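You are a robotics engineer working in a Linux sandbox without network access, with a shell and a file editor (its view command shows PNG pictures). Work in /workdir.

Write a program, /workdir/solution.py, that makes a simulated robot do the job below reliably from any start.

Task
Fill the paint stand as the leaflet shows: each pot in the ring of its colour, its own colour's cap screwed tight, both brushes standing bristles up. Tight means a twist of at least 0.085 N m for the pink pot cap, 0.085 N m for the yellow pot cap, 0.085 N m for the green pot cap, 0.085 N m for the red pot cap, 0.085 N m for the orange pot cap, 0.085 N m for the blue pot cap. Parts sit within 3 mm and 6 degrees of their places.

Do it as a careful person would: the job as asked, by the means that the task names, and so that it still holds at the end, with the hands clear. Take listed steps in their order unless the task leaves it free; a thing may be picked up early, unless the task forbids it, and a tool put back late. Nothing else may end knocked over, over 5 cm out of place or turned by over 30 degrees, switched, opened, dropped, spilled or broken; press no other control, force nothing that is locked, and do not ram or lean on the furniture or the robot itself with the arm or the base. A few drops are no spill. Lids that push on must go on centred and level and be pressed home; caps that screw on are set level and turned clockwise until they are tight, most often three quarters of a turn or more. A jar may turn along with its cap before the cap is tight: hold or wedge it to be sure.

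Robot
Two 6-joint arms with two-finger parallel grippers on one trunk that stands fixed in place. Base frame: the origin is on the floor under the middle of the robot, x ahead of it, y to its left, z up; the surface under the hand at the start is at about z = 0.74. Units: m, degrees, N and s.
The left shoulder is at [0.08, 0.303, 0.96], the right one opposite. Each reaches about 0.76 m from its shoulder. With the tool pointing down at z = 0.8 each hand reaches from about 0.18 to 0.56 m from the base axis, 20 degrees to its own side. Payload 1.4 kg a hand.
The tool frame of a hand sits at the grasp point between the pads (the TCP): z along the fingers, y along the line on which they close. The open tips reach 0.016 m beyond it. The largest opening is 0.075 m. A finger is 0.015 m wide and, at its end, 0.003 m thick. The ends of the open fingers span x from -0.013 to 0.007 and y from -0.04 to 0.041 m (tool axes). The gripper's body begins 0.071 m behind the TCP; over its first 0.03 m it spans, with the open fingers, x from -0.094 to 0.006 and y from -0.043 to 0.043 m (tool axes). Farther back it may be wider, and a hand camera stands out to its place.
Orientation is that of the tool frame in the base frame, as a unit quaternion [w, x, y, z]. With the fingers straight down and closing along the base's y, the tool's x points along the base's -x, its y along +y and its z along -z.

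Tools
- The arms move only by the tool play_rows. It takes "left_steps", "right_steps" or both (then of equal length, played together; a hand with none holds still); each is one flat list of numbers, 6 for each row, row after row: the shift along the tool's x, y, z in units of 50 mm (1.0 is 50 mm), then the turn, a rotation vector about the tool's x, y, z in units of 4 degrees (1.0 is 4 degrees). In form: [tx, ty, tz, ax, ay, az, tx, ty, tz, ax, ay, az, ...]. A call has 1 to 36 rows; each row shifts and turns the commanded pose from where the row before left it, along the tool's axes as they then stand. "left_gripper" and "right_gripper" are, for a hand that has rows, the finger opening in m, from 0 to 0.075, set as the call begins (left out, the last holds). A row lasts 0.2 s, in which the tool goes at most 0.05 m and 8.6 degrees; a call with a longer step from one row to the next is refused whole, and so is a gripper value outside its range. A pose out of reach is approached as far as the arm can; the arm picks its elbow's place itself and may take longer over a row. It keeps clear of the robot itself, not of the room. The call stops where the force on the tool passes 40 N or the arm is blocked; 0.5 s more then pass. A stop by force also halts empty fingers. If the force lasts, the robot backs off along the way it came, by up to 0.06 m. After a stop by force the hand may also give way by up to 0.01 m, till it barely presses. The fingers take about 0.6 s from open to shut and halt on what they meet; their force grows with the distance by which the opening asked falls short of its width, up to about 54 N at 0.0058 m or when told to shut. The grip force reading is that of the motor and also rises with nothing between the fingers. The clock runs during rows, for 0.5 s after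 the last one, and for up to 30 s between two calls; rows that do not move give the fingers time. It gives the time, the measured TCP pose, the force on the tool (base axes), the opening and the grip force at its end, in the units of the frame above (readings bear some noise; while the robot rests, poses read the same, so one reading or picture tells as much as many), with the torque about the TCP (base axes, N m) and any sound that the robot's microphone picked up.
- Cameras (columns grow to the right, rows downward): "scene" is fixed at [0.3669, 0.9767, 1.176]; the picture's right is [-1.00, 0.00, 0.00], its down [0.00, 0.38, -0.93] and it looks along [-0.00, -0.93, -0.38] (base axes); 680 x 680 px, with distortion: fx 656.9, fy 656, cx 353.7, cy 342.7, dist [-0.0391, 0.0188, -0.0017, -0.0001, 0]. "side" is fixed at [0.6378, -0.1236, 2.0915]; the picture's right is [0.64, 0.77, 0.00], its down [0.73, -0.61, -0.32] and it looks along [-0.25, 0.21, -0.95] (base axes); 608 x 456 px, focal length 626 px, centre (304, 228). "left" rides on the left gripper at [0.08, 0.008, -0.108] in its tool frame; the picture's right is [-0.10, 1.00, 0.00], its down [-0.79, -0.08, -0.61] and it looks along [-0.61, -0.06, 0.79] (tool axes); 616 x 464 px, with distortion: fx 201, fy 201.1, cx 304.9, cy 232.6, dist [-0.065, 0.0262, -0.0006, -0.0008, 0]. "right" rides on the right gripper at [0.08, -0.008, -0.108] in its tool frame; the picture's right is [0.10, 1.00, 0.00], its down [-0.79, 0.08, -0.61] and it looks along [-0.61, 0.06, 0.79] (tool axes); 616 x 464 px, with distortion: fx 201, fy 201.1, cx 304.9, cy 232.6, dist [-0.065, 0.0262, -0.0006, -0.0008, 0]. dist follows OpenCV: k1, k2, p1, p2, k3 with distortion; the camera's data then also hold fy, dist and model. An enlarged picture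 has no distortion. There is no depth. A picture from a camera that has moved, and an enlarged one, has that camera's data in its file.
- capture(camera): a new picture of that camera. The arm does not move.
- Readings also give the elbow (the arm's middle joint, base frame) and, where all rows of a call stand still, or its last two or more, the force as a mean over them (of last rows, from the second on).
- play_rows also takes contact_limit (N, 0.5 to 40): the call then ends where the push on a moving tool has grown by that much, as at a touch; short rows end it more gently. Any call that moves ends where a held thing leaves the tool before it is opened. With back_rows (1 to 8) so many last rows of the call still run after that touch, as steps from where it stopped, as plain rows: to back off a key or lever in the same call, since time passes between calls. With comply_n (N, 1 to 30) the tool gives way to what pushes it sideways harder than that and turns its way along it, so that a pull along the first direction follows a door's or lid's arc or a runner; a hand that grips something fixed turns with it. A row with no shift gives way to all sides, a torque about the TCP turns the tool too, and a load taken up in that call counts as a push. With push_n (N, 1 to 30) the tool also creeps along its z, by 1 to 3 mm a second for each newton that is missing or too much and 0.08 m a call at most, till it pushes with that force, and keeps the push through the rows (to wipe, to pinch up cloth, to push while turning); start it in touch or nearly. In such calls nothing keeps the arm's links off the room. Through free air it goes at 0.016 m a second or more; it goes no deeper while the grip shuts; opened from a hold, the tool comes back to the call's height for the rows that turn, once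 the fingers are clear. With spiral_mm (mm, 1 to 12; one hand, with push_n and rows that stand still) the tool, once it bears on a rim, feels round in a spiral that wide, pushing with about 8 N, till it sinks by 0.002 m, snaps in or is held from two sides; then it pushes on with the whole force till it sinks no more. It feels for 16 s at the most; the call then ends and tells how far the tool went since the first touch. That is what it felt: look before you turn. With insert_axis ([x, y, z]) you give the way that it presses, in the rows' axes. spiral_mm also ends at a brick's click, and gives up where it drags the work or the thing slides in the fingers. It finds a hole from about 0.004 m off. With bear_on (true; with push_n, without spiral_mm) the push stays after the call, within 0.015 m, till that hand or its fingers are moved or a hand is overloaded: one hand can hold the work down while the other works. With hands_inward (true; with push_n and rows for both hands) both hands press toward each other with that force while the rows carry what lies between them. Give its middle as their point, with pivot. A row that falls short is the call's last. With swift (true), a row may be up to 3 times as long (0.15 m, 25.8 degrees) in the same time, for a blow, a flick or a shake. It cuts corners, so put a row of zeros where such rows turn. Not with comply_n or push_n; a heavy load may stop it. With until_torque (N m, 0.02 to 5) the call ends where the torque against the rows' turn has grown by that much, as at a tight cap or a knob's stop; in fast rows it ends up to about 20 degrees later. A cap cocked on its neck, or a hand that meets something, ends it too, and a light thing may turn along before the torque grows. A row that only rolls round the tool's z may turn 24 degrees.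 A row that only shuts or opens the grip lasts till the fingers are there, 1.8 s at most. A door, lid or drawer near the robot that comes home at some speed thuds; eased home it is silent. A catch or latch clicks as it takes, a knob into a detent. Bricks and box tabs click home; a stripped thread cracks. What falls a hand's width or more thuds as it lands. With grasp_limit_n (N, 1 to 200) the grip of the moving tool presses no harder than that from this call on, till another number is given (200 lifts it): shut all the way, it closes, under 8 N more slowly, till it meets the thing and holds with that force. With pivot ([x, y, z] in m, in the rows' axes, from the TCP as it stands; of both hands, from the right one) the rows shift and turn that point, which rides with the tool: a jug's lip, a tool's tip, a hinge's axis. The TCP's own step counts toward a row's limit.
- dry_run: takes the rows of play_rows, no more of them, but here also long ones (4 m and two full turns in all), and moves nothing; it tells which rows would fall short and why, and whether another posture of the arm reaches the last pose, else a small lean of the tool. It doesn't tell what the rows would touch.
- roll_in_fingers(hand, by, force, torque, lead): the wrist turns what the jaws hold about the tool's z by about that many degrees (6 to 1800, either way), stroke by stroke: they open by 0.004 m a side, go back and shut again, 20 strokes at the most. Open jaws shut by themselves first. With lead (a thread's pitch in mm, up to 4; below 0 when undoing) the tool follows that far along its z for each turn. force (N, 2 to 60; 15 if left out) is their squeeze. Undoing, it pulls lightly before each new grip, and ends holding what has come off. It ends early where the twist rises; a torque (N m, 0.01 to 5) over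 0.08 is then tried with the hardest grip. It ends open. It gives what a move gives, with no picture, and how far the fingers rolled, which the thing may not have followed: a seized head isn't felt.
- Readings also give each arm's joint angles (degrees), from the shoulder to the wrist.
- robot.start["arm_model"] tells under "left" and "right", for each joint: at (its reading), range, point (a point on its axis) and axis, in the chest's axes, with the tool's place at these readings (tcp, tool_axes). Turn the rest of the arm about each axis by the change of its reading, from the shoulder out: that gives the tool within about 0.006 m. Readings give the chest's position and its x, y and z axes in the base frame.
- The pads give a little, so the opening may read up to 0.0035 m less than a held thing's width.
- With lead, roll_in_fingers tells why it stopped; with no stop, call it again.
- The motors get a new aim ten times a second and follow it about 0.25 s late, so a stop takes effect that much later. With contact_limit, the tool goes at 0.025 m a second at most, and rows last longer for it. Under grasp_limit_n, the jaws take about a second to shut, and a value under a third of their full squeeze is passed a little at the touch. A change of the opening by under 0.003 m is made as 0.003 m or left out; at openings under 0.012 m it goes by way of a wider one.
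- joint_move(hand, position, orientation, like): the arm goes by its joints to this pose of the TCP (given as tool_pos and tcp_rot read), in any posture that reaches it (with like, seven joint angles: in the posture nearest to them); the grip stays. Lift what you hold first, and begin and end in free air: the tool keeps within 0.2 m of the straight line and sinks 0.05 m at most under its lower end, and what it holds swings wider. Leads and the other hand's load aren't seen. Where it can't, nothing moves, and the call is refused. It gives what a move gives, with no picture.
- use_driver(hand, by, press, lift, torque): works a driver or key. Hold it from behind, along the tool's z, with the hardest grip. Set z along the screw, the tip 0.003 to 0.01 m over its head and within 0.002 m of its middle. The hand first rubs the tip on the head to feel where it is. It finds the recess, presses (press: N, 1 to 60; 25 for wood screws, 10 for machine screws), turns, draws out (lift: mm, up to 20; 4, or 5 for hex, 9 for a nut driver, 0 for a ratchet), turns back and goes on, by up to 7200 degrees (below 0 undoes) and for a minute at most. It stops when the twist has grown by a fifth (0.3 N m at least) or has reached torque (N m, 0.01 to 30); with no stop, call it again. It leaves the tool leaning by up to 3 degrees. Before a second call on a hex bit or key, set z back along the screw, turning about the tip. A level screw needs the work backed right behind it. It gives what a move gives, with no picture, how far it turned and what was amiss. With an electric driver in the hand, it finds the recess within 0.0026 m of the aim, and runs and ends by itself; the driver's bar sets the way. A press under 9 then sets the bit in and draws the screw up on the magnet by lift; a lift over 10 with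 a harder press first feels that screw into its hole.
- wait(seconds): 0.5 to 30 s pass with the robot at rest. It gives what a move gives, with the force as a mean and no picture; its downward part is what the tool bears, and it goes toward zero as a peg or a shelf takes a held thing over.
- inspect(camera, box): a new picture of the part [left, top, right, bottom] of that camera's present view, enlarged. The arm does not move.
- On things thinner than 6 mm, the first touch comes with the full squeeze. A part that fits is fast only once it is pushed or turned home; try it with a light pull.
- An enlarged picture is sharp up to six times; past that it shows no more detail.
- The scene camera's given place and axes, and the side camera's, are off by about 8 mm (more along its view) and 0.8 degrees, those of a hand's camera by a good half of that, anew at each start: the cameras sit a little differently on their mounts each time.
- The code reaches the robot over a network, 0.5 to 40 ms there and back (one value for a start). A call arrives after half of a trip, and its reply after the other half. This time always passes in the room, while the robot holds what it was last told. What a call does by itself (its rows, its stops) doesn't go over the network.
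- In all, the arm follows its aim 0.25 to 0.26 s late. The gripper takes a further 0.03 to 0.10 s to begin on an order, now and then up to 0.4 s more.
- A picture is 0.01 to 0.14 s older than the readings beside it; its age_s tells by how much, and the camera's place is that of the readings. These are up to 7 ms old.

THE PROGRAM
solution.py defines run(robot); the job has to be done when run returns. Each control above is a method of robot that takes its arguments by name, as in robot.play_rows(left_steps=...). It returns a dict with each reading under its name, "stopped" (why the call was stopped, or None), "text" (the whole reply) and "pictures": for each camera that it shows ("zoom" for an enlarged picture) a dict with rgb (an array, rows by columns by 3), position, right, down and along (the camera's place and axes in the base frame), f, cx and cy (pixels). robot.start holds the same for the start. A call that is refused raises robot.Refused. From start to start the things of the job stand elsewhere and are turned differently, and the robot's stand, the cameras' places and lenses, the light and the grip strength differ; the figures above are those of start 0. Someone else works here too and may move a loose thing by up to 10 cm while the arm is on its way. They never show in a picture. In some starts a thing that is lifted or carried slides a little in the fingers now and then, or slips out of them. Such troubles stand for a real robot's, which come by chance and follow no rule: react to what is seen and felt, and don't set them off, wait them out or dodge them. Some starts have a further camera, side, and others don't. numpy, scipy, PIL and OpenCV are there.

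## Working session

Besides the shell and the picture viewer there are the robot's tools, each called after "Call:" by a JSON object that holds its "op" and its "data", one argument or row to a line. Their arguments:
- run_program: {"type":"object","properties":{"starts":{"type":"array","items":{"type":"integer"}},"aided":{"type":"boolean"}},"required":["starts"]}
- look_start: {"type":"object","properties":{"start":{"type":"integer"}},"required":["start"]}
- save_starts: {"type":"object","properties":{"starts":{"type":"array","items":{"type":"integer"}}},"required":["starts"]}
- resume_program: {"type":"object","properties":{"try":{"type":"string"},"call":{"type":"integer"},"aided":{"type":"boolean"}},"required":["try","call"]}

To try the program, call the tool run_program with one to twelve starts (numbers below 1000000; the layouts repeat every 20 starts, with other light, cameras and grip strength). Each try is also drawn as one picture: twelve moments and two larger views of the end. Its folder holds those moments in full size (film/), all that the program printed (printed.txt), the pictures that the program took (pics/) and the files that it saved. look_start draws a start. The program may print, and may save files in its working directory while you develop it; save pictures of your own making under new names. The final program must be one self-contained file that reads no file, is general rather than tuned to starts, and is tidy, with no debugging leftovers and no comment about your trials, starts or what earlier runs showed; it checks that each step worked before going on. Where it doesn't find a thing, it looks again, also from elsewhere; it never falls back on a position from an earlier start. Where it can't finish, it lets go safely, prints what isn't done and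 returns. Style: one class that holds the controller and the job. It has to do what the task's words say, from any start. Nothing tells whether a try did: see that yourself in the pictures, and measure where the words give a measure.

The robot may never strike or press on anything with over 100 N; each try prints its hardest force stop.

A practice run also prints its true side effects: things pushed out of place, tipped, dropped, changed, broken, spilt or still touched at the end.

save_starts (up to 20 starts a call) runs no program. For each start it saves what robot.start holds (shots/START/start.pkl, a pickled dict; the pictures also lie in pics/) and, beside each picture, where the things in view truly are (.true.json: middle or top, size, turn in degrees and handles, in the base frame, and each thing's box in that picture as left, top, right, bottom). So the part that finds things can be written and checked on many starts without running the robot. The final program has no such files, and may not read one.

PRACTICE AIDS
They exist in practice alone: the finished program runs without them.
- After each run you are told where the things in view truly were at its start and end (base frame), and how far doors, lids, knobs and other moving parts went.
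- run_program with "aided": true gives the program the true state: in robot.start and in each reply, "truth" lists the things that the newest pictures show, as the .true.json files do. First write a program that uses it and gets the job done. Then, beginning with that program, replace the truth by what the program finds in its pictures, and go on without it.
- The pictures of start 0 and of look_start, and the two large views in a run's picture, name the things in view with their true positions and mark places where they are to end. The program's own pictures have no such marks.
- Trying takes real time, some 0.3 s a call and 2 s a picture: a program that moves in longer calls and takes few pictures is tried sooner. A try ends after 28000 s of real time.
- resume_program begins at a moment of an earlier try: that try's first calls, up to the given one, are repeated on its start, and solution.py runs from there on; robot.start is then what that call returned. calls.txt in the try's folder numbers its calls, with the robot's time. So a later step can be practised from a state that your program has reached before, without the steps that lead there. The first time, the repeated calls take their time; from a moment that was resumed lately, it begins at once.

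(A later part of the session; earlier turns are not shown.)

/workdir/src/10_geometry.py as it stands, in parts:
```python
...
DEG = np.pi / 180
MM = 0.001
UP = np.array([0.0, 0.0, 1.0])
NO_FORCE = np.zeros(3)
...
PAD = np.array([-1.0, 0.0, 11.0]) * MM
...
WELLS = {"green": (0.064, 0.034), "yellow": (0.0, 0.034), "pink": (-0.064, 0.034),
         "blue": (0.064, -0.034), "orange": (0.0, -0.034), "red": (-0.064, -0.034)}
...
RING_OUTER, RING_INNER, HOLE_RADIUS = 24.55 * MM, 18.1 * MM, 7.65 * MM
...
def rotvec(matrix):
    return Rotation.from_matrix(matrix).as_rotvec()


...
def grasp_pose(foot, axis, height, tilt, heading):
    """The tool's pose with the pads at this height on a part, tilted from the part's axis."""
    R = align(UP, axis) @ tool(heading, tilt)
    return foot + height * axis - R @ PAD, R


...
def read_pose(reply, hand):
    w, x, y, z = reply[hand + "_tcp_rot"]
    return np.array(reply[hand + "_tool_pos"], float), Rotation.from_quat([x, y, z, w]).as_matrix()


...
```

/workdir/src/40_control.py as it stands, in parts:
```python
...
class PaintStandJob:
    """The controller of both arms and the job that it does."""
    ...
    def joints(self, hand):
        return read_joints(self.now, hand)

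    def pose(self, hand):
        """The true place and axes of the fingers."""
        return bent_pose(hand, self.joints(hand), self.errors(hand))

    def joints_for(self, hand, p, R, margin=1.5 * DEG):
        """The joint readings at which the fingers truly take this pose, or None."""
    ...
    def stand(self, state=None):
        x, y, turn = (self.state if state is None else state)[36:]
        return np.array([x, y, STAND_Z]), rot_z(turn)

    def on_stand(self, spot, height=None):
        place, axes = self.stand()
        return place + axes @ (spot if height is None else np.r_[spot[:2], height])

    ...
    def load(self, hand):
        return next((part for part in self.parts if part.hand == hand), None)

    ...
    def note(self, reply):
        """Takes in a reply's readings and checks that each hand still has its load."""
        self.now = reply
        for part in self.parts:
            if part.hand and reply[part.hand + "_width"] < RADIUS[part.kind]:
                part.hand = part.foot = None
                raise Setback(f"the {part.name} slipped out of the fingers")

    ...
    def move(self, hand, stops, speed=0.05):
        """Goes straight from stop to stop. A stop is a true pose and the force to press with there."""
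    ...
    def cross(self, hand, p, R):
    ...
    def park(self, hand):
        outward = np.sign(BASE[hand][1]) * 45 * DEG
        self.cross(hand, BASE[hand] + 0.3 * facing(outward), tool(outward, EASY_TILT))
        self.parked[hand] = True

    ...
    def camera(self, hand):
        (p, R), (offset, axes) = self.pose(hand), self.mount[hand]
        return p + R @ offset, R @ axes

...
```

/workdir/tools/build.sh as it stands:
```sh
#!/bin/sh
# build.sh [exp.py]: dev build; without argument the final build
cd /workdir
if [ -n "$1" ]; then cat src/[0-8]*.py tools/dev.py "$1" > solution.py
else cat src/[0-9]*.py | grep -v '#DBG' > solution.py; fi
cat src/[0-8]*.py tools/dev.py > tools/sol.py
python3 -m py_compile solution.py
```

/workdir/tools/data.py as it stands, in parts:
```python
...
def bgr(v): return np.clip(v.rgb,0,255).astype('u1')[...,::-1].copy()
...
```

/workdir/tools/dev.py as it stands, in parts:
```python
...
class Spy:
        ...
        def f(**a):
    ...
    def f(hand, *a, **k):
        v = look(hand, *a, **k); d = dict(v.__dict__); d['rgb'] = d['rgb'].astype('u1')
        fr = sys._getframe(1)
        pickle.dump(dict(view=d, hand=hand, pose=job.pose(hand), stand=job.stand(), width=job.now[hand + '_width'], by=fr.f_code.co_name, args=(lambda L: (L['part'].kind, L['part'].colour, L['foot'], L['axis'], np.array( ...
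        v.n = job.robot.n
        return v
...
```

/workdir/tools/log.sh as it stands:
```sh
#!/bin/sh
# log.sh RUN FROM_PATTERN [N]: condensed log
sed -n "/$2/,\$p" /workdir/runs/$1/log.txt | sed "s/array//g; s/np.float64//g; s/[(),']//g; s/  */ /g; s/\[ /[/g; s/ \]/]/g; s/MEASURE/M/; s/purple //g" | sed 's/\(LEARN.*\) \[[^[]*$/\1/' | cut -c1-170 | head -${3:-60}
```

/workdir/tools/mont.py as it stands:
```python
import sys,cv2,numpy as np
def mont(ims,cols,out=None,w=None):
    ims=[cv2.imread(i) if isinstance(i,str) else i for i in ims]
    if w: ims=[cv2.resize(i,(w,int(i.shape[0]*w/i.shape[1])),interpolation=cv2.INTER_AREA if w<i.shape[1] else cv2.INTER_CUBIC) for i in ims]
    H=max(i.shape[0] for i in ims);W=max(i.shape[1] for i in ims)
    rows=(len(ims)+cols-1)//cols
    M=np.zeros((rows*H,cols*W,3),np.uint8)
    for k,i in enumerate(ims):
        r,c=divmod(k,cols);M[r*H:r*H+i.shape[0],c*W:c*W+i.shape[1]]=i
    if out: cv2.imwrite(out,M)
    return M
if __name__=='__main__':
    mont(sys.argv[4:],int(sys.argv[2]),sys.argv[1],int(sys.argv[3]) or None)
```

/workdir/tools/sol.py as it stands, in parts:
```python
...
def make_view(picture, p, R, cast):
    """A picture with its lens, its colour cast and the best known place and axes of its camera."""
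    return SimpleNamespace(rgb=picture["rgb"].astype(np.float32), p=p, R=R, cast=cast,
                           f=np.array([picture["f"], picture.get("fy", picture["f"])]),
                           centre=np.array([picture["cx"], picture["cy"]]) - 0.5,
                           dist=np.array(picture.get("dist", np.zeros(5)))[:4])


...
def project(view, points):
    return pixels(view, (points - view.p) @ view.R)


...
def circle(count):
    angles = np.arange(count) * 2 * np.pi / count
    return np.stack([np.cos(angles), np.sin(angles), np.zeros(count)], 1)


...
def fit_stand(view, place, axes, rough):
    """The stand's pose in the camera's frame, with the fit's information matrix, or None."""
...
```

View /workdir/v/a.png

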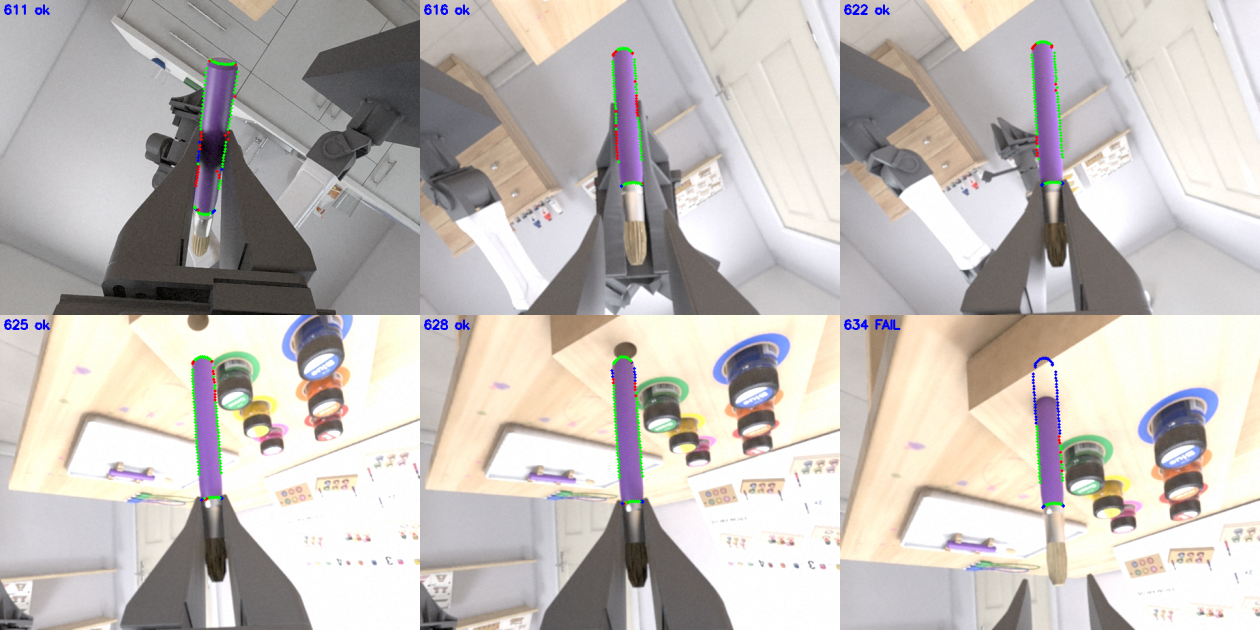

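```bash
cd /workdir && for r in 036_start1 036_start11; do echo $r; tools/log.sh $r "===== green cap" 400 | grep -E "^(ON|STROKE|HOOK|Setback|STOP)" | sed 's/ pot [-0-9]*//' | awk '/STROKE/{ if (prev!="" && first) {print prev; first=0}; last2=prev; prev=$0; next} /^ON/{first=1; prev=""; print; next} {if (prev!="") {print last2; print prev; prev=""}; print}' | cut -c1-135; done | head -70
```

```text
036_start1
HOOK 230 [-1.9 0.6 -2.1]
HOOK 241 [-3.3 0.9 -1.5]
HOOK 252 [-1.5 -0.8 -7.7]
ON 259 right 15 rel 95 [0.483 -0.003 0.797] 0 0
STROKE 263 0 100 0.0308 [-0.2 -1.9 9.5] [-0.07 0.07 0.1] rel -3 [0.483 -0.003 0.796] 0 0
STROKE 275 200 100 0.0307 [-0.6 -1.8 9.8] [-0.04 0.06 0.09] rel 162 [0.483 -0.003 0.794] 1 0
STROKE 281 300 100 0.0307 [-7.2 -6.5 24.2] [-0.33 0.3 0.15] rel 143 [0.484 -0.002 0.794] 0 0
HOOK 308 [-1.5 0.1 -3.2]
HOOK 319 [-0.1 -0.5 -1.7]
HOOK 330 [-2.2 1.1 -1.4]
HOOK 341 [1. 1.8 -7.1]
ON 349 left 30 rel -158 [0.547 0.009 0.797] 0 0
STROKE 353 0 100 0.0312 [-5.8 2.4 7.2] [-0.09 -0.03 0.06] rel 105 [0.547 0.01 0.796] 1 1
STROKE 365 200 100 0.0311 [-1.0 -0.3 9.6] [-0.05 -0.12 0.09] rel -90 [0.546 0.01 0.794] 1 1
STROKE 371 300 100 0.0311 [-9.8 4.5 25.2] [-0.09 0.12 0.17] rel -114 [0.547 0.009 0.794] 1 1
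HOOK 399 [-2.4 1.1 -6.3]
ON 406 right 40 rel -7 [0.608 0.022 0.797] 0 0
Setback: the fingers did not shut on the pink cap
ON 415 left 40 rel -7 [0.61 0.022 0.797] 0 0
STROKE 419 0 90 0.0314 [-4.8 0.3 8.0] [-0.09 -0.02 0.09] rel -56 [0.609 0.021 0.796] 1 0
STROKE 437 270 90 0.0307 [-6.5 1.2 10.0] [-0.08 -0.19 0.07] rel 128 [0.609 0.022 0.795] 0 0
STROKE 443 360 90 0.0312 [-7.2 3.7 25.4] [-0.15 0.09 0.18] rel 50 [0.61 0.022 0.794] 0 0
HOOK 471 [-1.2 0.2 -5.8]
ON 479 left 15 rel 88 [0.47 0.064 0.797] 0 0
STROKE 483 0 100 0.0308 [-3.2 0.7 9.0] [-0.01 -0.11 0.06] rel -11 [0.47 0.064 0.796] 1 1
STROKE 495 200 100 0.0311 [-3.9 1.7 8.6] [-0.1 -0.06 0.07] rel 155 [0.47 0.064 0.794] 1 1
STROKE 501 300 100 0.0312 [-8.7 4.4 24.6] [-0.04 0.09 0.12] rel 132 [0.471 0.064 0.794] 1 1
HOOK 529 [-2.2 0.9 -6.7]
ON 537 left 20 rel 121 [0.534 0.076 0.797] 0 0
STROKE 541 0 100 0.0308 [-5.3 2.0 9.5] [-0.05 -0.11 0.07] rel 22 [0.534 0.076 0.796] 0 0
STROKE 553 200 100 0.0312 [-4.2 1.2 10.3] [0.06 -0.14 0.1] rel -168 [0.533 0.077 0.795] 2 1
STROKE 559 300 100 0.0311 [-8.3 3.4 24.7] [-0.06 0.15 0.16] rel 171 [0.534 0.076 0.794] 1 1
HOOK 586 [-0.8 2. -6.9]
ON 593 left 30 rel -85 [0.596 0.09 0.797] 0 0
STROKE 597 0 100 0.0311 [-6.7 2.5 9.1] [-0.1 -0.12 0.08] rel 177 [0.597 0.089 0.796] 0 0
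036_start11
HOOK 253 [-0. 0.8 -5.7]
ON 261 left 15 rel 47 [0.409 0.005 0.797] 0 0
STROKE 265 0 100 0.0313 [-1.9 -0.3 10.4] [-0.05 -0.03 0.08] rel -52 [0.409 0.005 0.796] 0 0
STROKE 277 200 100 0.0313 [-2.9 1.9 9.6] [-0.02 -0.08 0.07] rel 113 [0.409 0.005 0.794] 1 1
STROKE 283 300 100 0.0313 [-9.4 6.8 24.8] [0.08 0.11 0.19] rel 93 [0.409 0.004 0.794] 2 2
HOOK 311 [-2.7 0.5 -1.]
HOOK 322 [-1. 2.3 -6.4]
ON 330 left 20 rel -154 [0.47 -0.015 0.797] 0 0
STROKE 334 0 100 0.0309 [-3.3 2.5 8.2] [-0.04 -0.05 0.05] rel 106 [0.47 -0.015 0.796] 0 0
STROKE 346 200 100 0.0309 [-4.0 2.4 9.8] [-0.03 -0.18 0.03] rel -88 [0.47 -0.015 0.795] 1 1
STROKE 352 300 100 0.0309 [-8.2 6.1 24.4] [-0.04 0.15 0.16] rel -112 [0.471 -0.016 0.794] 1 1
HOOK 380 [-2.3 0.1 -0.9]
HOOK 391 [-1.1 1.3 -6.3]
ON 398 right 25 rel 8 [0.531 -0.036 0.797] 0 0
STROKE 402 0 100 0.0313 [-4.4 -3.4 9.9] [-0.04 0.03 0.06] rel -90 [0.531 -0.036 0.796] 1 0
STROKE 414 200 100 0.0309 [-4.3 -3.5 9.1] [0.08 -0.09 0.04] rel 73 [0.531 -0.036 0.794] 0 0
STROKE 420 300 100 0.0306 [-8.3 -4.9 26.3] [-0.13 0.01 0.17] rel 49 [0.531 -0.036 0.794] 1 1
HOOK 447 [-0.1 1.3 -5.4]
ON 455 left 15 rel 88 [0.431 0.07 0.797] 0 0
STROKE 459 0 100 0.0316 [-2.8 0.8 8.2] [-0.01 -0.14 0.01] rel -8 [0.431 0.07 0.796] 2 1
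STROKE 471 200 100 0.0313 [-2.4 0.7 8.8] [0.02 -0.12 0.05] rel 155 [0.43 0.07 0.794] 0 0
STROKE 477 300 100 0.0313 [-9.4 4.6 23.5] [0.06 -0.1 0.17] rel 135 [0.432 0.069 0.794] 1 1
HOOK 505 [-1.4 0.4 -5.4]
ON 513 left 15 rel 98 [0.491 0.049 0.797] 0 0
STROKE 517 0 100 0.0313 [-3.8 1.6 8.5] [0.0 -0.04 0.04] rel 2 [0.491 0.05 0.796] 0 0
STROKE 529 200 100 0.0313 [-5.0 2.7 10.3] [-0.02 -0.1 0.08] rel 169 [0.491 0.049 0.795] 1 1
STROKE 535 300 100 0.0309 [-9.4 4.2 25.2] [0.04 0.29 0.15] rel 141 [0.492 0.048 0.794] 1 1
HOOK 562 [-2. 1.3 -7.1]
ON 569 left 30 rel -78 [0.553 0.029 0.797] 0 0
STROKE 573 0 100 0.0306 [-4.3 1.4 8.7] [-0.09 -0.08 0.05] rel -175 [0.553 0.029 0.796] 1 1
STROKE 585 200 100 0.0309 [-8.3 3.8 9.0] [-0.09 -0.01 0.09] rel -11 [0.553 0.028 0.794] 0 0
STROKE 591 300 100 0.0309 [-9.2 3.8 24.6] [-0.19 0.17 0.13] rel -37 [0.553 0.028 0.794] 1 1
Setback: the brush does not stand in its place
```

```bash
cd /workdir && tools/log.sh 036_start1 "HOOK 399" 22 | cut -c1-150; ls runs/036_start1/views | awk '$1>"0400" && $1<"0450"' | tr '\n' ' '; grep -E "^(409|410|411)" runs/036_start1/calls.txt | cut -c1-200; ls runs/036_start1 | head -30 | tr '\n' ' '
```

```text
HOOK 399 [-2.4 1.1 -6.3]
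SIGHT 405 LEARN right 0 [0.14 0.34 -0.18] [2.1 -1.2 -0.] 13.5
M 406 pink cap 1 1 3 [-0.3 0.2 -0.6] 0.3
ON 406 right 40 rel -7 pot -77 [0.608 0.022 0.797] 0 0
Setback: the fingers did not shut on the pink cap
SIGHT 414 LEARN left 0 [-0.05 -0.2 -0.01] [-0.4 0.9 0.1] 2.5
M 415 pink cap 1 1 3 [0.3 -0.6 -0.4] 0.2
ON 415 left 40 rel -7 pot -66 [0.61 0.022 0.797] 0 0
STROKE 419 0 90 0.0314 [-4.8 0.3 8.0] [-0.09 -0.02 0.09] rel -56 pot -107 [0.609 0.021 0.796] 1 0
STROKE 425 90 90 0.0308 [-6.8 1.5 7.3] [-0.09 -0.22 0.08] rel -54 pot 162 [0.609 0.023 0.797] 1 1
STROKE 431 180 90 0.0311 [-4.4 1.0 8.6] [0.01 -0.03 0.09] rel -144 pot 162 [0.608 0.022 0.796] 0 0
STROKE 437 270 90 0.0307 [-6.5 1.2 10.0] [-0.08 -0.19 0.07] rel 128 pot 161 [0.609 0.022 0.795] 0 0
STROKE 443 360 90 0.0312 [-7.2 3.7 25.4] [-0.15 0.09 0.18] rel 50 pot 151 [0.61 0.022 0.794] 0 0
SIGHT 449 LEARN left 0 [0.04 -0.22 -0.05] [0.3 -0.2 -0.] 2.7
M 450 pink cap 2 2 1 [-0.4 0.6 -0.1] 0.3
TRUE pink cap [0.1 -1.2 0.] 0 seen [0.3 -0.7 0.]
CHECKPOINT 9 450
===== blue cap
ROUTE blue cap 1.7 right 0.008 25 10 []
NOTICE 454 right [blue cap]
M 455 blue cap 10 10 6 [4.8 0.6 -3.5] 0.8
M 457 blue cap 10 10 6 [0.6 -0.9 -0.6] 0.4
0405.pkl 0406.pkl 0414.pkl 0415.pkl 0449.pkl 409 566.0 s play_rows
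410 567.5 s play_rows
411 573.5 s play_rows
calls.txt ck_0.pkl ck_1.pkl ck_10.pkl ck_11.pkl ck_12.pkl ck_13.pkl ck_2.pkl ck_3.pkl ck_4.pkl ck_5.pkl ck_6.pkl ck_7.pkl ck_8.pkl ck_9.pkl film film.png log.txt pics printed.txt solution.py views 
```

```bash
cd /workdir && sed -n 405,413p runs/036_start1/calls.txt; cat > solution.py <<'E'
def run(robot):
    s = robot.start
    print({k: v for k, v in s.items() if k.startswith('right')})
    robot.capture(camera='right')
    robot.capture(camera='scene')
E
```

```text
405 560.9 s inspect
406 561.0 s inspect
407 561.1 s capture
408 564.1 s play_rows
409 566.0 s play_rows
410 567.5 s play_rows
411 573.5 s play_rows
412 578.7 s play_rows
413 579.8 s play_rows
```

Call:
{"op": "resume_program", "data": {
  "try": "036_start1",
  "call": 409,
  "aided": true
}}

```text
start 1: the program ran to its end; ended at 566 s after 2 calls; force stops 0; side effects: pot cap pink is still touched; picture: runs/037_start1/film.png
truly, at the start (base frame, m): paint stand middle [0.54, 0.043, 0.757], turned -169.0 degrees; pink paint pot middle [0.61, 0.348, 0.763], turned -42.0 degrees; yellow paint pot middle [0.45, 0.353, 0.763], turned -142.0 degrees; green paint pot middle [0.522, 0.297, 0.763], turned -78.0 degrees; red paint pot middle [0.607, 0.258, 0.763], turned -17.0 degrees; orange paint pot middle [0.448, 0.263, 0.763], turned -117.0 degrees; blue paint pot middle [0.53, 0.35, 0.763], turned -92.0 degrees; chubby brush middle [0.531, -0.3, 0.762], turned -90.0 degrees; chubby brush middle [0.531, -0.346, 0.762], turned -90.0 degrees; pink pot cap middle [0.467, -0.251, 0.751], turned -130.0 degrees; yellow pot cap middle [0.619, -0.251, 0.751], turned -50.0 degrees; green pot cap middle [0.527, -0.197, 0.751],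 turned -110.0 degrees; red pot cap middle [0.451, -0.197, 0.751], turned -150.0 degrees; orange pot cap middle [0.543, -0.251, 0.751], turned -90.0 degrees; blue pot cap middle [0.603, -0.197, 0.751], turned -70.0 degrees; cap tray middle [0.535, -0.265, 0.75], turned -90.0 degrees
truly, at the end (base frame, m): paint stand middle [0.54, 0.043, 0.757], turned -169.0 degrees; pink paint pot middle [0.61, 0.025, 0.782], turned -60.0 degrees; yellow paint pot middle [0.545, 0.01, 0.779], turned 75.0 degrees; green paint pot middle [0.484, -0.002, 0.779], turned 103.0 degrees; red paint pot middle [0.596, 0.088, 0.779], turned -40.0 degrees; orange paint pot middle [0.533, 0.076, 0.779], turned -137.0 degrees; blue paint pot middle [0.47, 0.064, 0.779], turned -129.0 degrees; chubby brush middle [0.531, -0.3, 0.762], turned -90.0 degrees; chubby brush middle [0.531, -0.346, 0.762], turned -90.0 degrees; pink pot cap middle [0.611, 0.029, 0.799], turned -63.0 degrees; yellow pot cap middle [0.545, 0.01, 0.794], turned -39.0 degrees; green pot cap middle [0.484, -0.002, 0.794], turned -114.0 degrees; red pot cap middle [0.451, -0.197, 0.751], turned -150.0 degrees; orange pot cap middle [0.543, -0.251, 0.751], turned -90.0 degrees; blue pot cap middle [0.603, -0.197, 0.751], turned -70.0 degrees; paint set leaflet middle [0.883, 0.065, 0.873], turned -95.0 degrees
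{'right_tool_pos': [0.6107, 0.0135, 0.8294], 'right_tcp_rot': [0.316, -0.518, 0.765, 0.218], 'right_contact_force': [-12.3, -6.1, 0.1], 'right_mean force': [-11.26, -5.48, 1.57], 'right_torque': [-0.09, -0.09, -0.03], 'right_width': 0.0, 'right_finger_force': 41.6, 'right_joint angles': [24.1, 74.1, 0.0, 28.3, 42.0, 60.1, -34.3], 'right_elbow': [0.3102, -0.188, 1.0319], "right joints allow a turn about the tool's z of": [10.0, -80.0]}
```

```bash
cd /workdir && ls runs/037_start1/pics; python3 tools/mont.py v/a.png 2 560 $(ls runs/037_start1/pics/*right.png | tail -1) $(ls runs/037_start1/pics/*scene.png | tail -1)
```

```text
457_right.json
457_right.png
458_scene.json
458_scene.png
```

View /workdir/v/a.png

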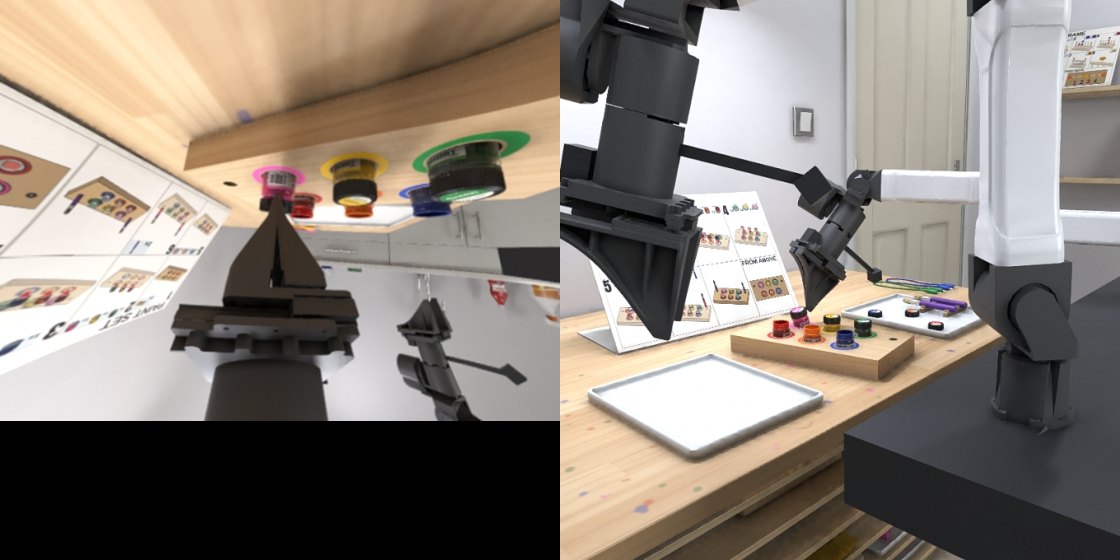

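```bash
cd /workdir && cat > tools/t13.py <<'E'
from data import *
d,n,truth=pickle.load(open('/workdir/runs/036_start1/ck_9.pkl','rb'))
j=object.__new__(PaintStandJob); j.__dict__.update(d)
j.now={'right_tool_pos': [0.6107, 0.0135, 0.8294], 'right_tcp_rot': [0.316, -0.518, 0.765, 0.218],'right_joint angles': [24.1, 74.1, 0.0, 28.3, 42.0, 60.1, -34.3]}
p,R=j.pose('right'); print('pad',p+R@PAD,'z',R[:,2], 'heading',np.degrees(np.arctan2(R[1,2],R[0,2])), np.degrees(j.joints('right')))
print('cap', j.on_stand(j.parts[8].home), j.on_stand(j.parts[8].spot))
print(j.state[18:36]/np.r_[[DEG]*12,[MM]*3,[DEG]*3])
h=np.arctan2(R[1,2],R[0,2])
for hh in h+np.arange(-90,11,10)*DEG:
    q=j.joints_for('right',*grasp_pose(j.on_stand(j.parts[8].spot,.017),UP,.006,40*DEG,hh)); print(round(hh/DEG), None if q is None else np.round(q/DEG,1))
E
python3 tools/t13.py
```

```text
pad [0.6081 0.0074 0.8034] z [ 0.2323  0.5977 -0.7673] heading 68.75945182558905 [24.0959 74.1252 28.3053 41.9901 29.8826 34.3098]
cap [0.6022 0.0155 0.788 ] [0.6018 0.0161 0.788 ]
[-0.1171  1.7802 -1.4692  4.131  -2.9073  1.6383  0.     -0.0448  0.3589 -0.2097 -0.2406  0.     -1.1851 -1.0706  0.3967 -0.1198  0.4549 -2.2988]
-21 None
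-11 [ 35.9  76.3  25.2  44.  -25.5 -43.3]
-1 [ 34.8  67.1  44.3  29.6 -19.6 -32.9]
9 [ 33.5  63.1  52.7  22.  -12.9 -23.2]
19 [ 32.1  61.1  57.1  17.7  -5.7 -14.1]
29 [30.6 60.3 58.7 16.1  1.7 -5.2]
39 [29.1 60.8 57.8 17.   9.1  3.6]
49 [27.6 62.4 54.3 20.4 16.4 12.6]
59 [26.2 65.7 47.3 26.8 23.2 22. ]
69 [25.1 72.3 33.5 38.1 29.4 32.1]
79 None
```

Call:
{"op": "resume_program", "data": {
  "try": "036_start1",
  "call": 408,
  "aided": true
}}

```text
start 1: the program ran to its end; ended at 564 s after 2 calls; force stops 0; side effects: none; picture: runs/038_start1/film.png
truly, at the start (base frame, m): paint stand middle [0.54, 0.043, 0.757], turned -169.0 degrees; pink paint pot middle [0.61, 0.348, 0.763], turned -42.0 degrees; yellow paint pot middle [0.45, 0.353, 0.763], turned -142.0 degrees; green paint pot middle [0.522, 0.297, 0.763], turned -78.0 degrees; red paint pot middle [0.607, 0.258, 0.763], turned -17.0 degrees; orange paint pot middle [0.448, 0.263, 0.763], turned -117.0 degrees; blue paint pot middle [0.53, 0.35, 0.763], turned -92.0 degrees; chubby brush middle [0.531, -0.3, 0.762], turned -90.0 degrees; chubby brush middle [0.531, -0.346, 0.762], turned -90.0 degrees; pink pot cap middle [0.467, -0.251, 0.751], turned -130.0 degrees; yellow pot cap middle [0.619, -0.251, 0.751], turned -50.0 degrees; green pot cap middle [0.527, -0.197, 0.751], turned -110.0 degrees; red pot cap middle [0.451, -0.197, 0.751], turned -150.0 degrees; orange pot cap middle [0.543, -0.251, 0.751], turned -90.0 degrees; blue pot cap middle [0.603, -0.197, 0.751], turned -70.0 degrees; cap tray middle [0.535, -0.265, 0.75], turned -90.0 degrees
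truly, at the end (base frame, m): paint stand middle [0.54, 0.043, 0.757], turned -169.0 degrees; pink paint pot middle [0.608, 0.022, 0.779], turned -79.0 degrees; yellow paint pot middle [0.545, 0.01, 0.779], turned 75.0 degrees; green paint pot middle [0.484, -0.002, 0.779], turned 103.0 degrees; red paint pot middle [0.596, 0.088, 0.779], turned -40.0 degrees; orange paint pot middle [0.533, 0.076, 0.779], turned -137.0 degrees; blue paint pot middle [0.47, 0.063, 0.779], turned -129.0 degrees; chubby brush middle [0.531, -0.3, 0.762], turned -90.0 degrees; chubby brush middle [0.531, -0.346, 0.762], turned -90.0 degrees; pink pot cap middle [0.608, 0.022, 0.797], turned -85.0 degrees; yellow pot cap middle [0.545, 0.01, 0.794], turned -39.0 degrees; green pot cap middle [0.484, -0.002, 0.794], turned -114.0 degrees; red pot cap middle [0.451, -0.197, 0.751], turned -150.0 degrees; orange pot cap middle [0.543, -0.251, 0.751], turned -90.0 degrees; blue pot cap middle [0.603, -0.197, 0.751], turned -70.0 degrees; cap tray middle [0.535, -0.265, 0.75], turned -90.0 degrees
{'right_tool_pos': [0.6173, 0.0227, 0.8482], 'right_tcp_rot': [0.344, -0.521, 0.75, 0.217], 'right_contact_force': [-13.0, -5.6, 2.0], 'right_mean force': [-12.26, -4.94, 1.53], 'right_torque': [-0.07, -0.05, -0.07], 'right_width': 0.0461, 'right_finger_force': 0.0, 'right_joint angles': [24.5, 72.2, 0.0, 29.7, 38.9, 59.8, -34.1], 'right_elbow': [0.3072, -0.187, 1.0409], "right joints allow a turn about the tool's z of": [10.0, -80.0]}
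```

```bash
cd /workdir && python3 - <<'E'
import cv2,glob
a=cv2.imread(sorted(glob.glob('runs/038_start1/pics/*right.png'))[-1]); b=cv2.imread(sorted(glob.glob('runs/038_start1/pics/*scene.png'))[-1])
cv2.imwrite('v/a.png',cv2.hconcat([cv2.resize(a[120:330,170:450],(560,420)),cv2.resize(b[220:430,190:470],(560,420))]))
E
```

```text
(no output)
```

View /workdir/v/a.png

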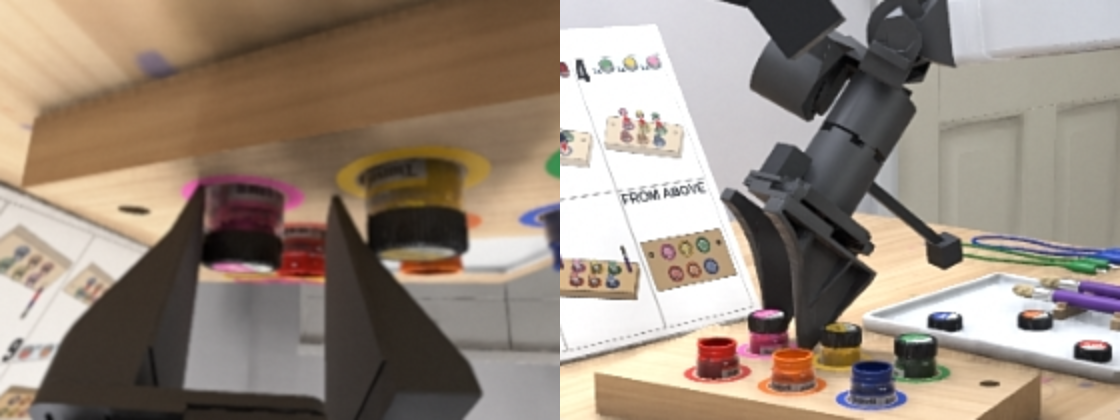

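```bash
cd /workdir && cat > tools/t14.py <<'E'
from data import *
import json
d,n,truth=pickle.load(open('/workdir/runs/036_start1/ck_9.pkl','rb'))
j=object.__new__(PaintStandJob); j.__dict__.update(d)
for run,now in (('038',{'right_tool_pos': [0.6173, 0.0227, 0.8482], 'right_tcp_rot': [0.344, -0.521, 0.75, 0.217],'right_joint angles':[24.5, 72.2, 0.0, 29.7, 38.9, 59.8, -34.1]}),('037',{'right_tool_pos': [0.6107, 0.0135, 0.8294], 'right_tcp_rot': [0.316, -0.518, 0.765, 0.218],'right_joint angles': [24.1, 74.1, 0.0, 28.3, 42.0, 60.1, -34.3]})):
    j.now=now; f=sorted(glob.glob(f'/workdir/runs/{run}_start1/pics/*right.json'))[-1]; c=json.load(open(f))
    p,R=read_pose(now,'right'); print(np.array(c['position']), p+R@[.08,-.008,-.108], c.get('age_s'))
    c['rgb']=cv2.imread(f[:-4]+'png')[...,::-1]
    v=make_view(c,*j.camera('right'),np.zeros(2)); fit=fit_stand(v,*j.stand(),True)
    print('pad model',j.pose('right')[0]+j.pose('right')[1]@PAD)
    if fit:
        place,axes=j.stand(); Rc=axes@fit[0].T; pc=place-Rc@fit[1]; print('cam seen',pc,'model',v.p, rotvec(Rc@v.R.T)/DEG)
    im=bgr(v)
    for w in WELLS.values():
        for u in project(v,j.on_stand(np.r_[w,0])+RING_OUTER*circle(24)): cv2.circle(im,tuple(int(x) for x in u),1,(255,0,0),-1)
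    cv2.imwrite(f'/workdir/v/{run}.png',im[100:330,150:550])
E
python3 tools/t14.py; python3 tools/mont.py v/a.png 2 560 v/038.png v/037.png
```

```text
[ 0.5767 -0.1046  0.8629] [ 0.5758 -0.1047  0.8613] 0.097
pad model [0.616  0.0172 0.8216]
[ 0.5695 -0.1131  0.8496] [ 0.5692 -0.1131  0.8489] 0.109
pad model [0.6081 0.0074 0.8034]
cam seen [ 0.5544 -0.1356  0.8405] model [ 0.5654 -0.1284  0.8402] [ 0.0365  0.0362 -0.3173]
```

View /workdir/v/a.png

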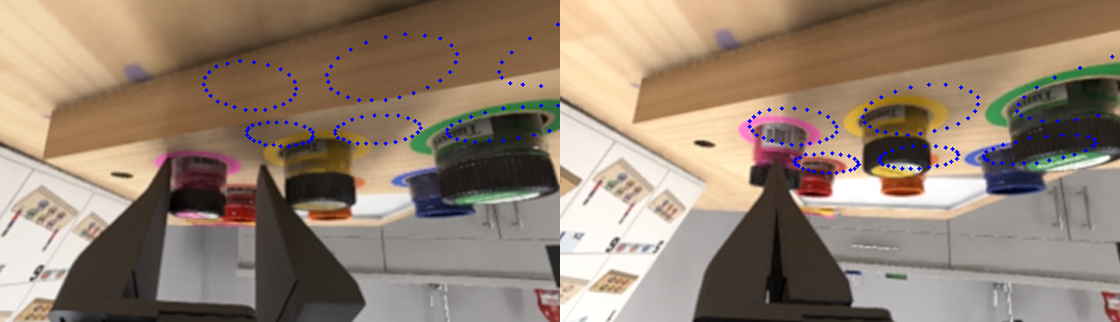

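```bash
cd /workdir && cat > solution.py <<'E'
def run(robot):
    for k in range(10):
        r = robot.wait(seconds=0.5 + 0.03 * k)
        print(r['time'], r['right_tool_pos'], r['right_joint angles'])
    for k in range(3):
        print(robot.capture(camera='right')['pictures']['right']['position'])
E
```

```text
(no output)
```

Call:
{"op": "resume_program", "data": {
  "try": "036_start1",
  "call": 408,
  "aided": true
}}

```text
start 1: the program ran to its end; ended at 576 s after 13 calls; force stops 0; side effects: none; picture: runs/039_start1/film.png
truly, at the start (base frame, m): paint stand middle [0.54, 0.043, 0.757], turned -169.0 degrees; pink paint pot middle [0.61, 0.348, 0.763], turned -42.0 degrees; yellow paint pot middle [0.45, 0.353, 0.763], turned -142.0 degrees; green paint pot middle [0.522, 0.297, 0.763], turned -78.0 degrees; red paint pot middle [0.607, 0.258, 0.763], turned -17.0 degrees; orange paint pot middle [0.448, 0.263, 0.763], turned -117.0 degrees; blue paint pot middle [0.53, 0.35, 0.763], turned -92.0 degrees; chubby brush middle [0.531, -0.3, 0.762], turned -90.0 degrees; chubby brush middle [0.531, -0.346, 0.762], turned -90.0 degrees; pink pot cap middle [0.467, -0.251, 0.751], turned -130.0 degrees; yellow pot cap middle [0.619, -0.251, 0.751], turned -50.0 degrees; green pot cap middle [0.527, -0.197, 0.751], turned -110.0 degrees; red pot cap middle [0.451, -0.197, 0.751], turned -150.0 degrees; orange pot cap middle [0.543, -0.251, 0.751], turned -90.0 degrees; blue pot cap middle [0.603, -0.197, 0.751], turned -70.0 degrees; cap tray middle [0.535, -0.265, 0.75], turned -90.0 degrees
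truly, at the end (base frame, m): paint stand middle [0.54, 0.043, 0.757], turned -169.0 degrees; pink paint pot middle [0.608, 0.022, 0.779], turned -79.0 degrees; yellow paint pot middle [0.545, 0.01, 0.779], turned 74.0 degrees; green paint pot middle [0.484, -0.002, 0.779], turned 103.0 degrees; red paint pot middle [0.596, 0.088, 0.779], turned -40.0 degrees; orange paint pot middle [0.533, 0.076, 0.779], turned -137.0 degrees; blue paint pot middle [0.47, 0.063, 0.779], turned -129.0 degrees; chubby brush middle [0.531, -0.3, 0.762], turned -90.0 degrees; chubby brush middle [0.531, -0.346, 0.762], turned -90.0 degrees; pink pot cap middle [0.608, 0.022, 0.797], turned -86.0 degrees; yellow pot cap middle [0.545, 0.01, 0.794], turned -40.0 degrees; green pot cap middle [0.484, -0.002, 0.794], turned -114.0 degrees; red pot cap middle [0.451, -0.197, 0.751], turned -150.0 degrees; orange pot cap middle [0.543, -0.251, 0.751], turned -90.0 degrees; blue pot cap middle [0.603, -0.197, 0.751], turned -70.0 degrees; paint set leaflet middle [0.883, 0.065, 0.873], turned -95.0 degrees
565.1 [0.6069, 0.0177, 0.8274] [24.5, 73.4, 0.0, 30.3, 40.7, 59.8, -34.1]
566.1 [0.6079, 0.0181, 0.8265] [24.5, 74.1, 0.0, 29.1, 41.2, 59.8, -34.1]
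567.3 [0.6079, 0.0182, 0.8265] [24.5, 74.1, 0.0, 29.1, 41.2, 59.8, -34.1]
568.4 [0.608, 0.0182, 0.8265] [24.5, 74.1, 0.0, 29.1, 41.2, 59.8, -34.1]
569.5 [0.608, 0.0182, 0.8265] [24.5, 74.1, 0.0, 29.0, 41.2, 59.7, -34.1]
570.8 [0.608, 0.0182, 0.8266] [24.5, 74.1, 0.0, 29.0, 41.2, 59.7, -34.1]
572.0 [0.6081, 0.0182, 0.8266] [24.5, 74.1, 0.0, 29.0, 41.2, 59.7, -34.1]
573.2 [0.6081, 0.0182, 0.8266] [24.5, 74.2, 0.0, 29.0, 41.2, 59.7, -34.1]
574.5 [0.6082, 0.0182, 0.8266] [24.5, 74.2, 0.0, 29.0, 41.2, 59.7, -34.1]
575.8 [0.6082, 0.0182, 0.8267] [24.5, 74.2, 0.0, 28.9, 41.2, 59.7, -34.1]
[ 0.5679 -0.1086  0.846 ]
[ 0.5679 -0.1086  0.846 ]
[ 0.5679 -0.1086  0.846 ]
```

```bash
cd /workdir && cat > exp/e10.py <<'E'
def run(robot):
    j = PaintStandJob(Spy(robot)); h = 'right'
    j.park('left'); j.park(h)
    foot = np.array([0.6, 0.016, 0.86])
    def pose(hd): return grasp_pose(foot, UP, .006, 40 * DEG, hd * DEG)
    j.cross(h, *pose(29))
    hs = np.arange(29, 90, .25); el = np.array([(lambda q: 0 if q is None else q[2] / DEG)(j.joints_for(h, *pose(x))) for x in hs])
    for goal in (45, 38, 33, 29, 25, 20):
        hd = hs[np.argmin(abs(el - goal))]
        for step in (6, 2):
            out = []
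            for a, b in ((29, hd), (hd, 29)):
                t = j.now['time']
                j.move(h, [(*pose(x), NO_FORCE) for x in np.linspace(a, b, int(abs(a - b) / step) + 2)])
                p = j.pose(h)[0]; t = j.now['time'] - t; j.note(j.robot.wait(seconds=1.0)); out += [round(t, 1), np.round((p - pose(b)[0]) / MM), np.round((j.pose(h)[0] - pose(b)[0]) / MM)]
            print(goal, hd, step, *out)
E
tools/build.sh exp/e10.py
```

```text
(no output)
```

Call:
{"op": "run_program", "data": {
  "starts": [1],
  "aided": true
}}

```text
start 1: the program ran to its end; ended at 118 s after 51 calls; force stops 3, the hardest at 40 N; side effects: none; picture: runs/040_start1/film.png
truly, at the start (base frame, m): paint stand middle [0.54, 0.043, 0.757], turned -169.0 degrees; pink paint pot middle [0.61, 0.348, 0.763], turned -42.0 degrees; yellow paint pot middle [0.45, 0.353, 0.763], turned -142.0 degrees; green paint pot middle [0.522, 0.297, 0.763], turned -78.0 degrees; red paint pot middle [0.607, 0.258, 0.763], turned -17.0 degrees; orange paint pot middle [0.448, 0.263, 0.763], turned -117.0 degrees; blue paint pot middle [0.53, 0.35, 0.763], turned -92.0 degrees; chubby brush middle [0.531, -0.3, 0.762], turned -90.0 degrees; chubby brush middle [0.531, -0.346, 0.762], turned -90.0 degrees; pink pot cap middle [0.467, -0.251, 0.751], turned -130.0 degrees; yellow pot cap middle [0.619, -0.251, 0.751], turned -50.0 degrees; green pot cap middle [0.527, -0.197, 0.751], turned -110.0 degrees; red pot cap middle [0.451, -0.197, 0.751], turned -150.0 degrees; orange pot cap middle [0.543, -0.251, 0.751], turned -90.0 degrees; blue pot cap middle [0.603, -0.197, 0.751], turned -70.0 degrees; cap tray middle [0.535, -0.265, 0.75], turned -90.0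 degrees
truly, at the end (base frame, m): paint stand middle [0.54, 0.043, 0.757], turned -169.0 degrees; pink paint pot middle [0.61, 0.348, 0.763], turned -42.0 degrees; yellow paint pot middle [0.45, 0.353, 0.763], turned -142.0 degrees; green paint pot middle [0.522, 0.297, 0.763], turned -78.0 degrees; red paint pot middle [0.607, 0.258, 0.763], turned -17.0 degrees; orange paint pot middle [0.448, 0.263, 0.763], turned -117.0 degrees; blue paint pot middle [0.53, 0.35, 0.763], turned -92.0 degrees; chubby brush middle [0.531, -0.3, 0.762], turned -90.0 degrees; chubby brush middle [0.531, -0.346, 0.762], turned -90.0 degrees; pink pot cap middle [0.467, -0.251, 0.751], turned -130.0 degrees; yellow pot cap middle [0.619, -0.251, 0.751], turned -50.0 degrees; green pot cap middle [0.527, -0.197, 0.751], turned -110.0 degrees; red pot cap middle [0.451, -0.197, 0.751], turned -150.0 degrees; orange pot cap middle [0.543, -0.251, 0.751], turned -90.0 degrees; blue pot cap middle [0.603, -0.197, 0.751], turned -70.0 degrees; cap tray middle [0.535, -0.265, 0.75], turned -90.0 degrees
45 43.75 6 1.9 [1. 0. 1.] [1. 0. 1.] 1.8 [-2.  0. -7.] [-2.  0. -7.]
45 43.75 2 2.7 [1. 0. 1.] [1. 0. 1.] 2.7 [-2. -0. -8.] [-2. -0. -9.]
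38 54.0 6 2.1 [-2. -1. -2.] [-2. -1. -2.] 2.1 [-2. -1. -6.] [-2. -1. -6.]
38 54.0 2 3.7 [-0. -1. -2.] [-0. -1. -2.] 3.7 [-2. -1. -8.] [-2. -1. -8.]
33 58.0 6 2.1 [-1. -1. -1.] [ 0. -1.  2.] 2.2 [1. 2. 1.] [-0.  2. -1.]
33 58.0 2 4.2 [-0. -0.  0.] [-0. -0.  0.] 4.2 [-1. -1. -7.] [-1. -1. -7.]
29 60.5 6 2.4 [-2. -2.  0.] [ 0. -1.  5.] 2.4 [ 0.  1. -0.] [-1. -0. -4.]
29 60.5 2 4.4 [-0. -1.  1.] [ 0. -1.  2.] 4.4 [-1. -0. -7.] [-1. -0. -7.]
STOP 38 play_rows stopped in row 1 (right hand): the force on the tool passed its limit at 40 N (the readings are from after the stop); the commanded pose is now the measured one
25 62.0 6 2.4 [ 4. -0. 11.] [ -8.  -6. -17.] 0.8 [-13. -12. -38.] [-14. -12. -42.]
25 62.0 2 5.6 [ 1. -2.  9.] [ 2. -1. 12.] 4.8 [-0. -1.  5.] [-0. -0.  5.]
STOP 46 play_rows stopped in row 1 (right hand): the force on the tool passed its limit at 40 N (the readings are from after the stop); the commanded pose is now the measured one
20 63.5 6 2.4 [ 6.  0. 25.] [-6. -6. -2.] 0.7 [-11. -12. -25.] [ -9. -11. -21.]
STOP 48 play_rows stopped in row 26 (right hand): the arm was blocked; the commanded pose is now the measured one
STOP 50 play_rows stopped in row 3 (right hand): the force on the tool passed its limit at 40 N (the readings are from after the stop); the commanded pose is now the measured one
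20 63.5 2 6.3 [ -7.  -4. -14.] [-11.  -6. -22.] 1.1 [-13. -12. -26.] [-15. -13. -34.]
```

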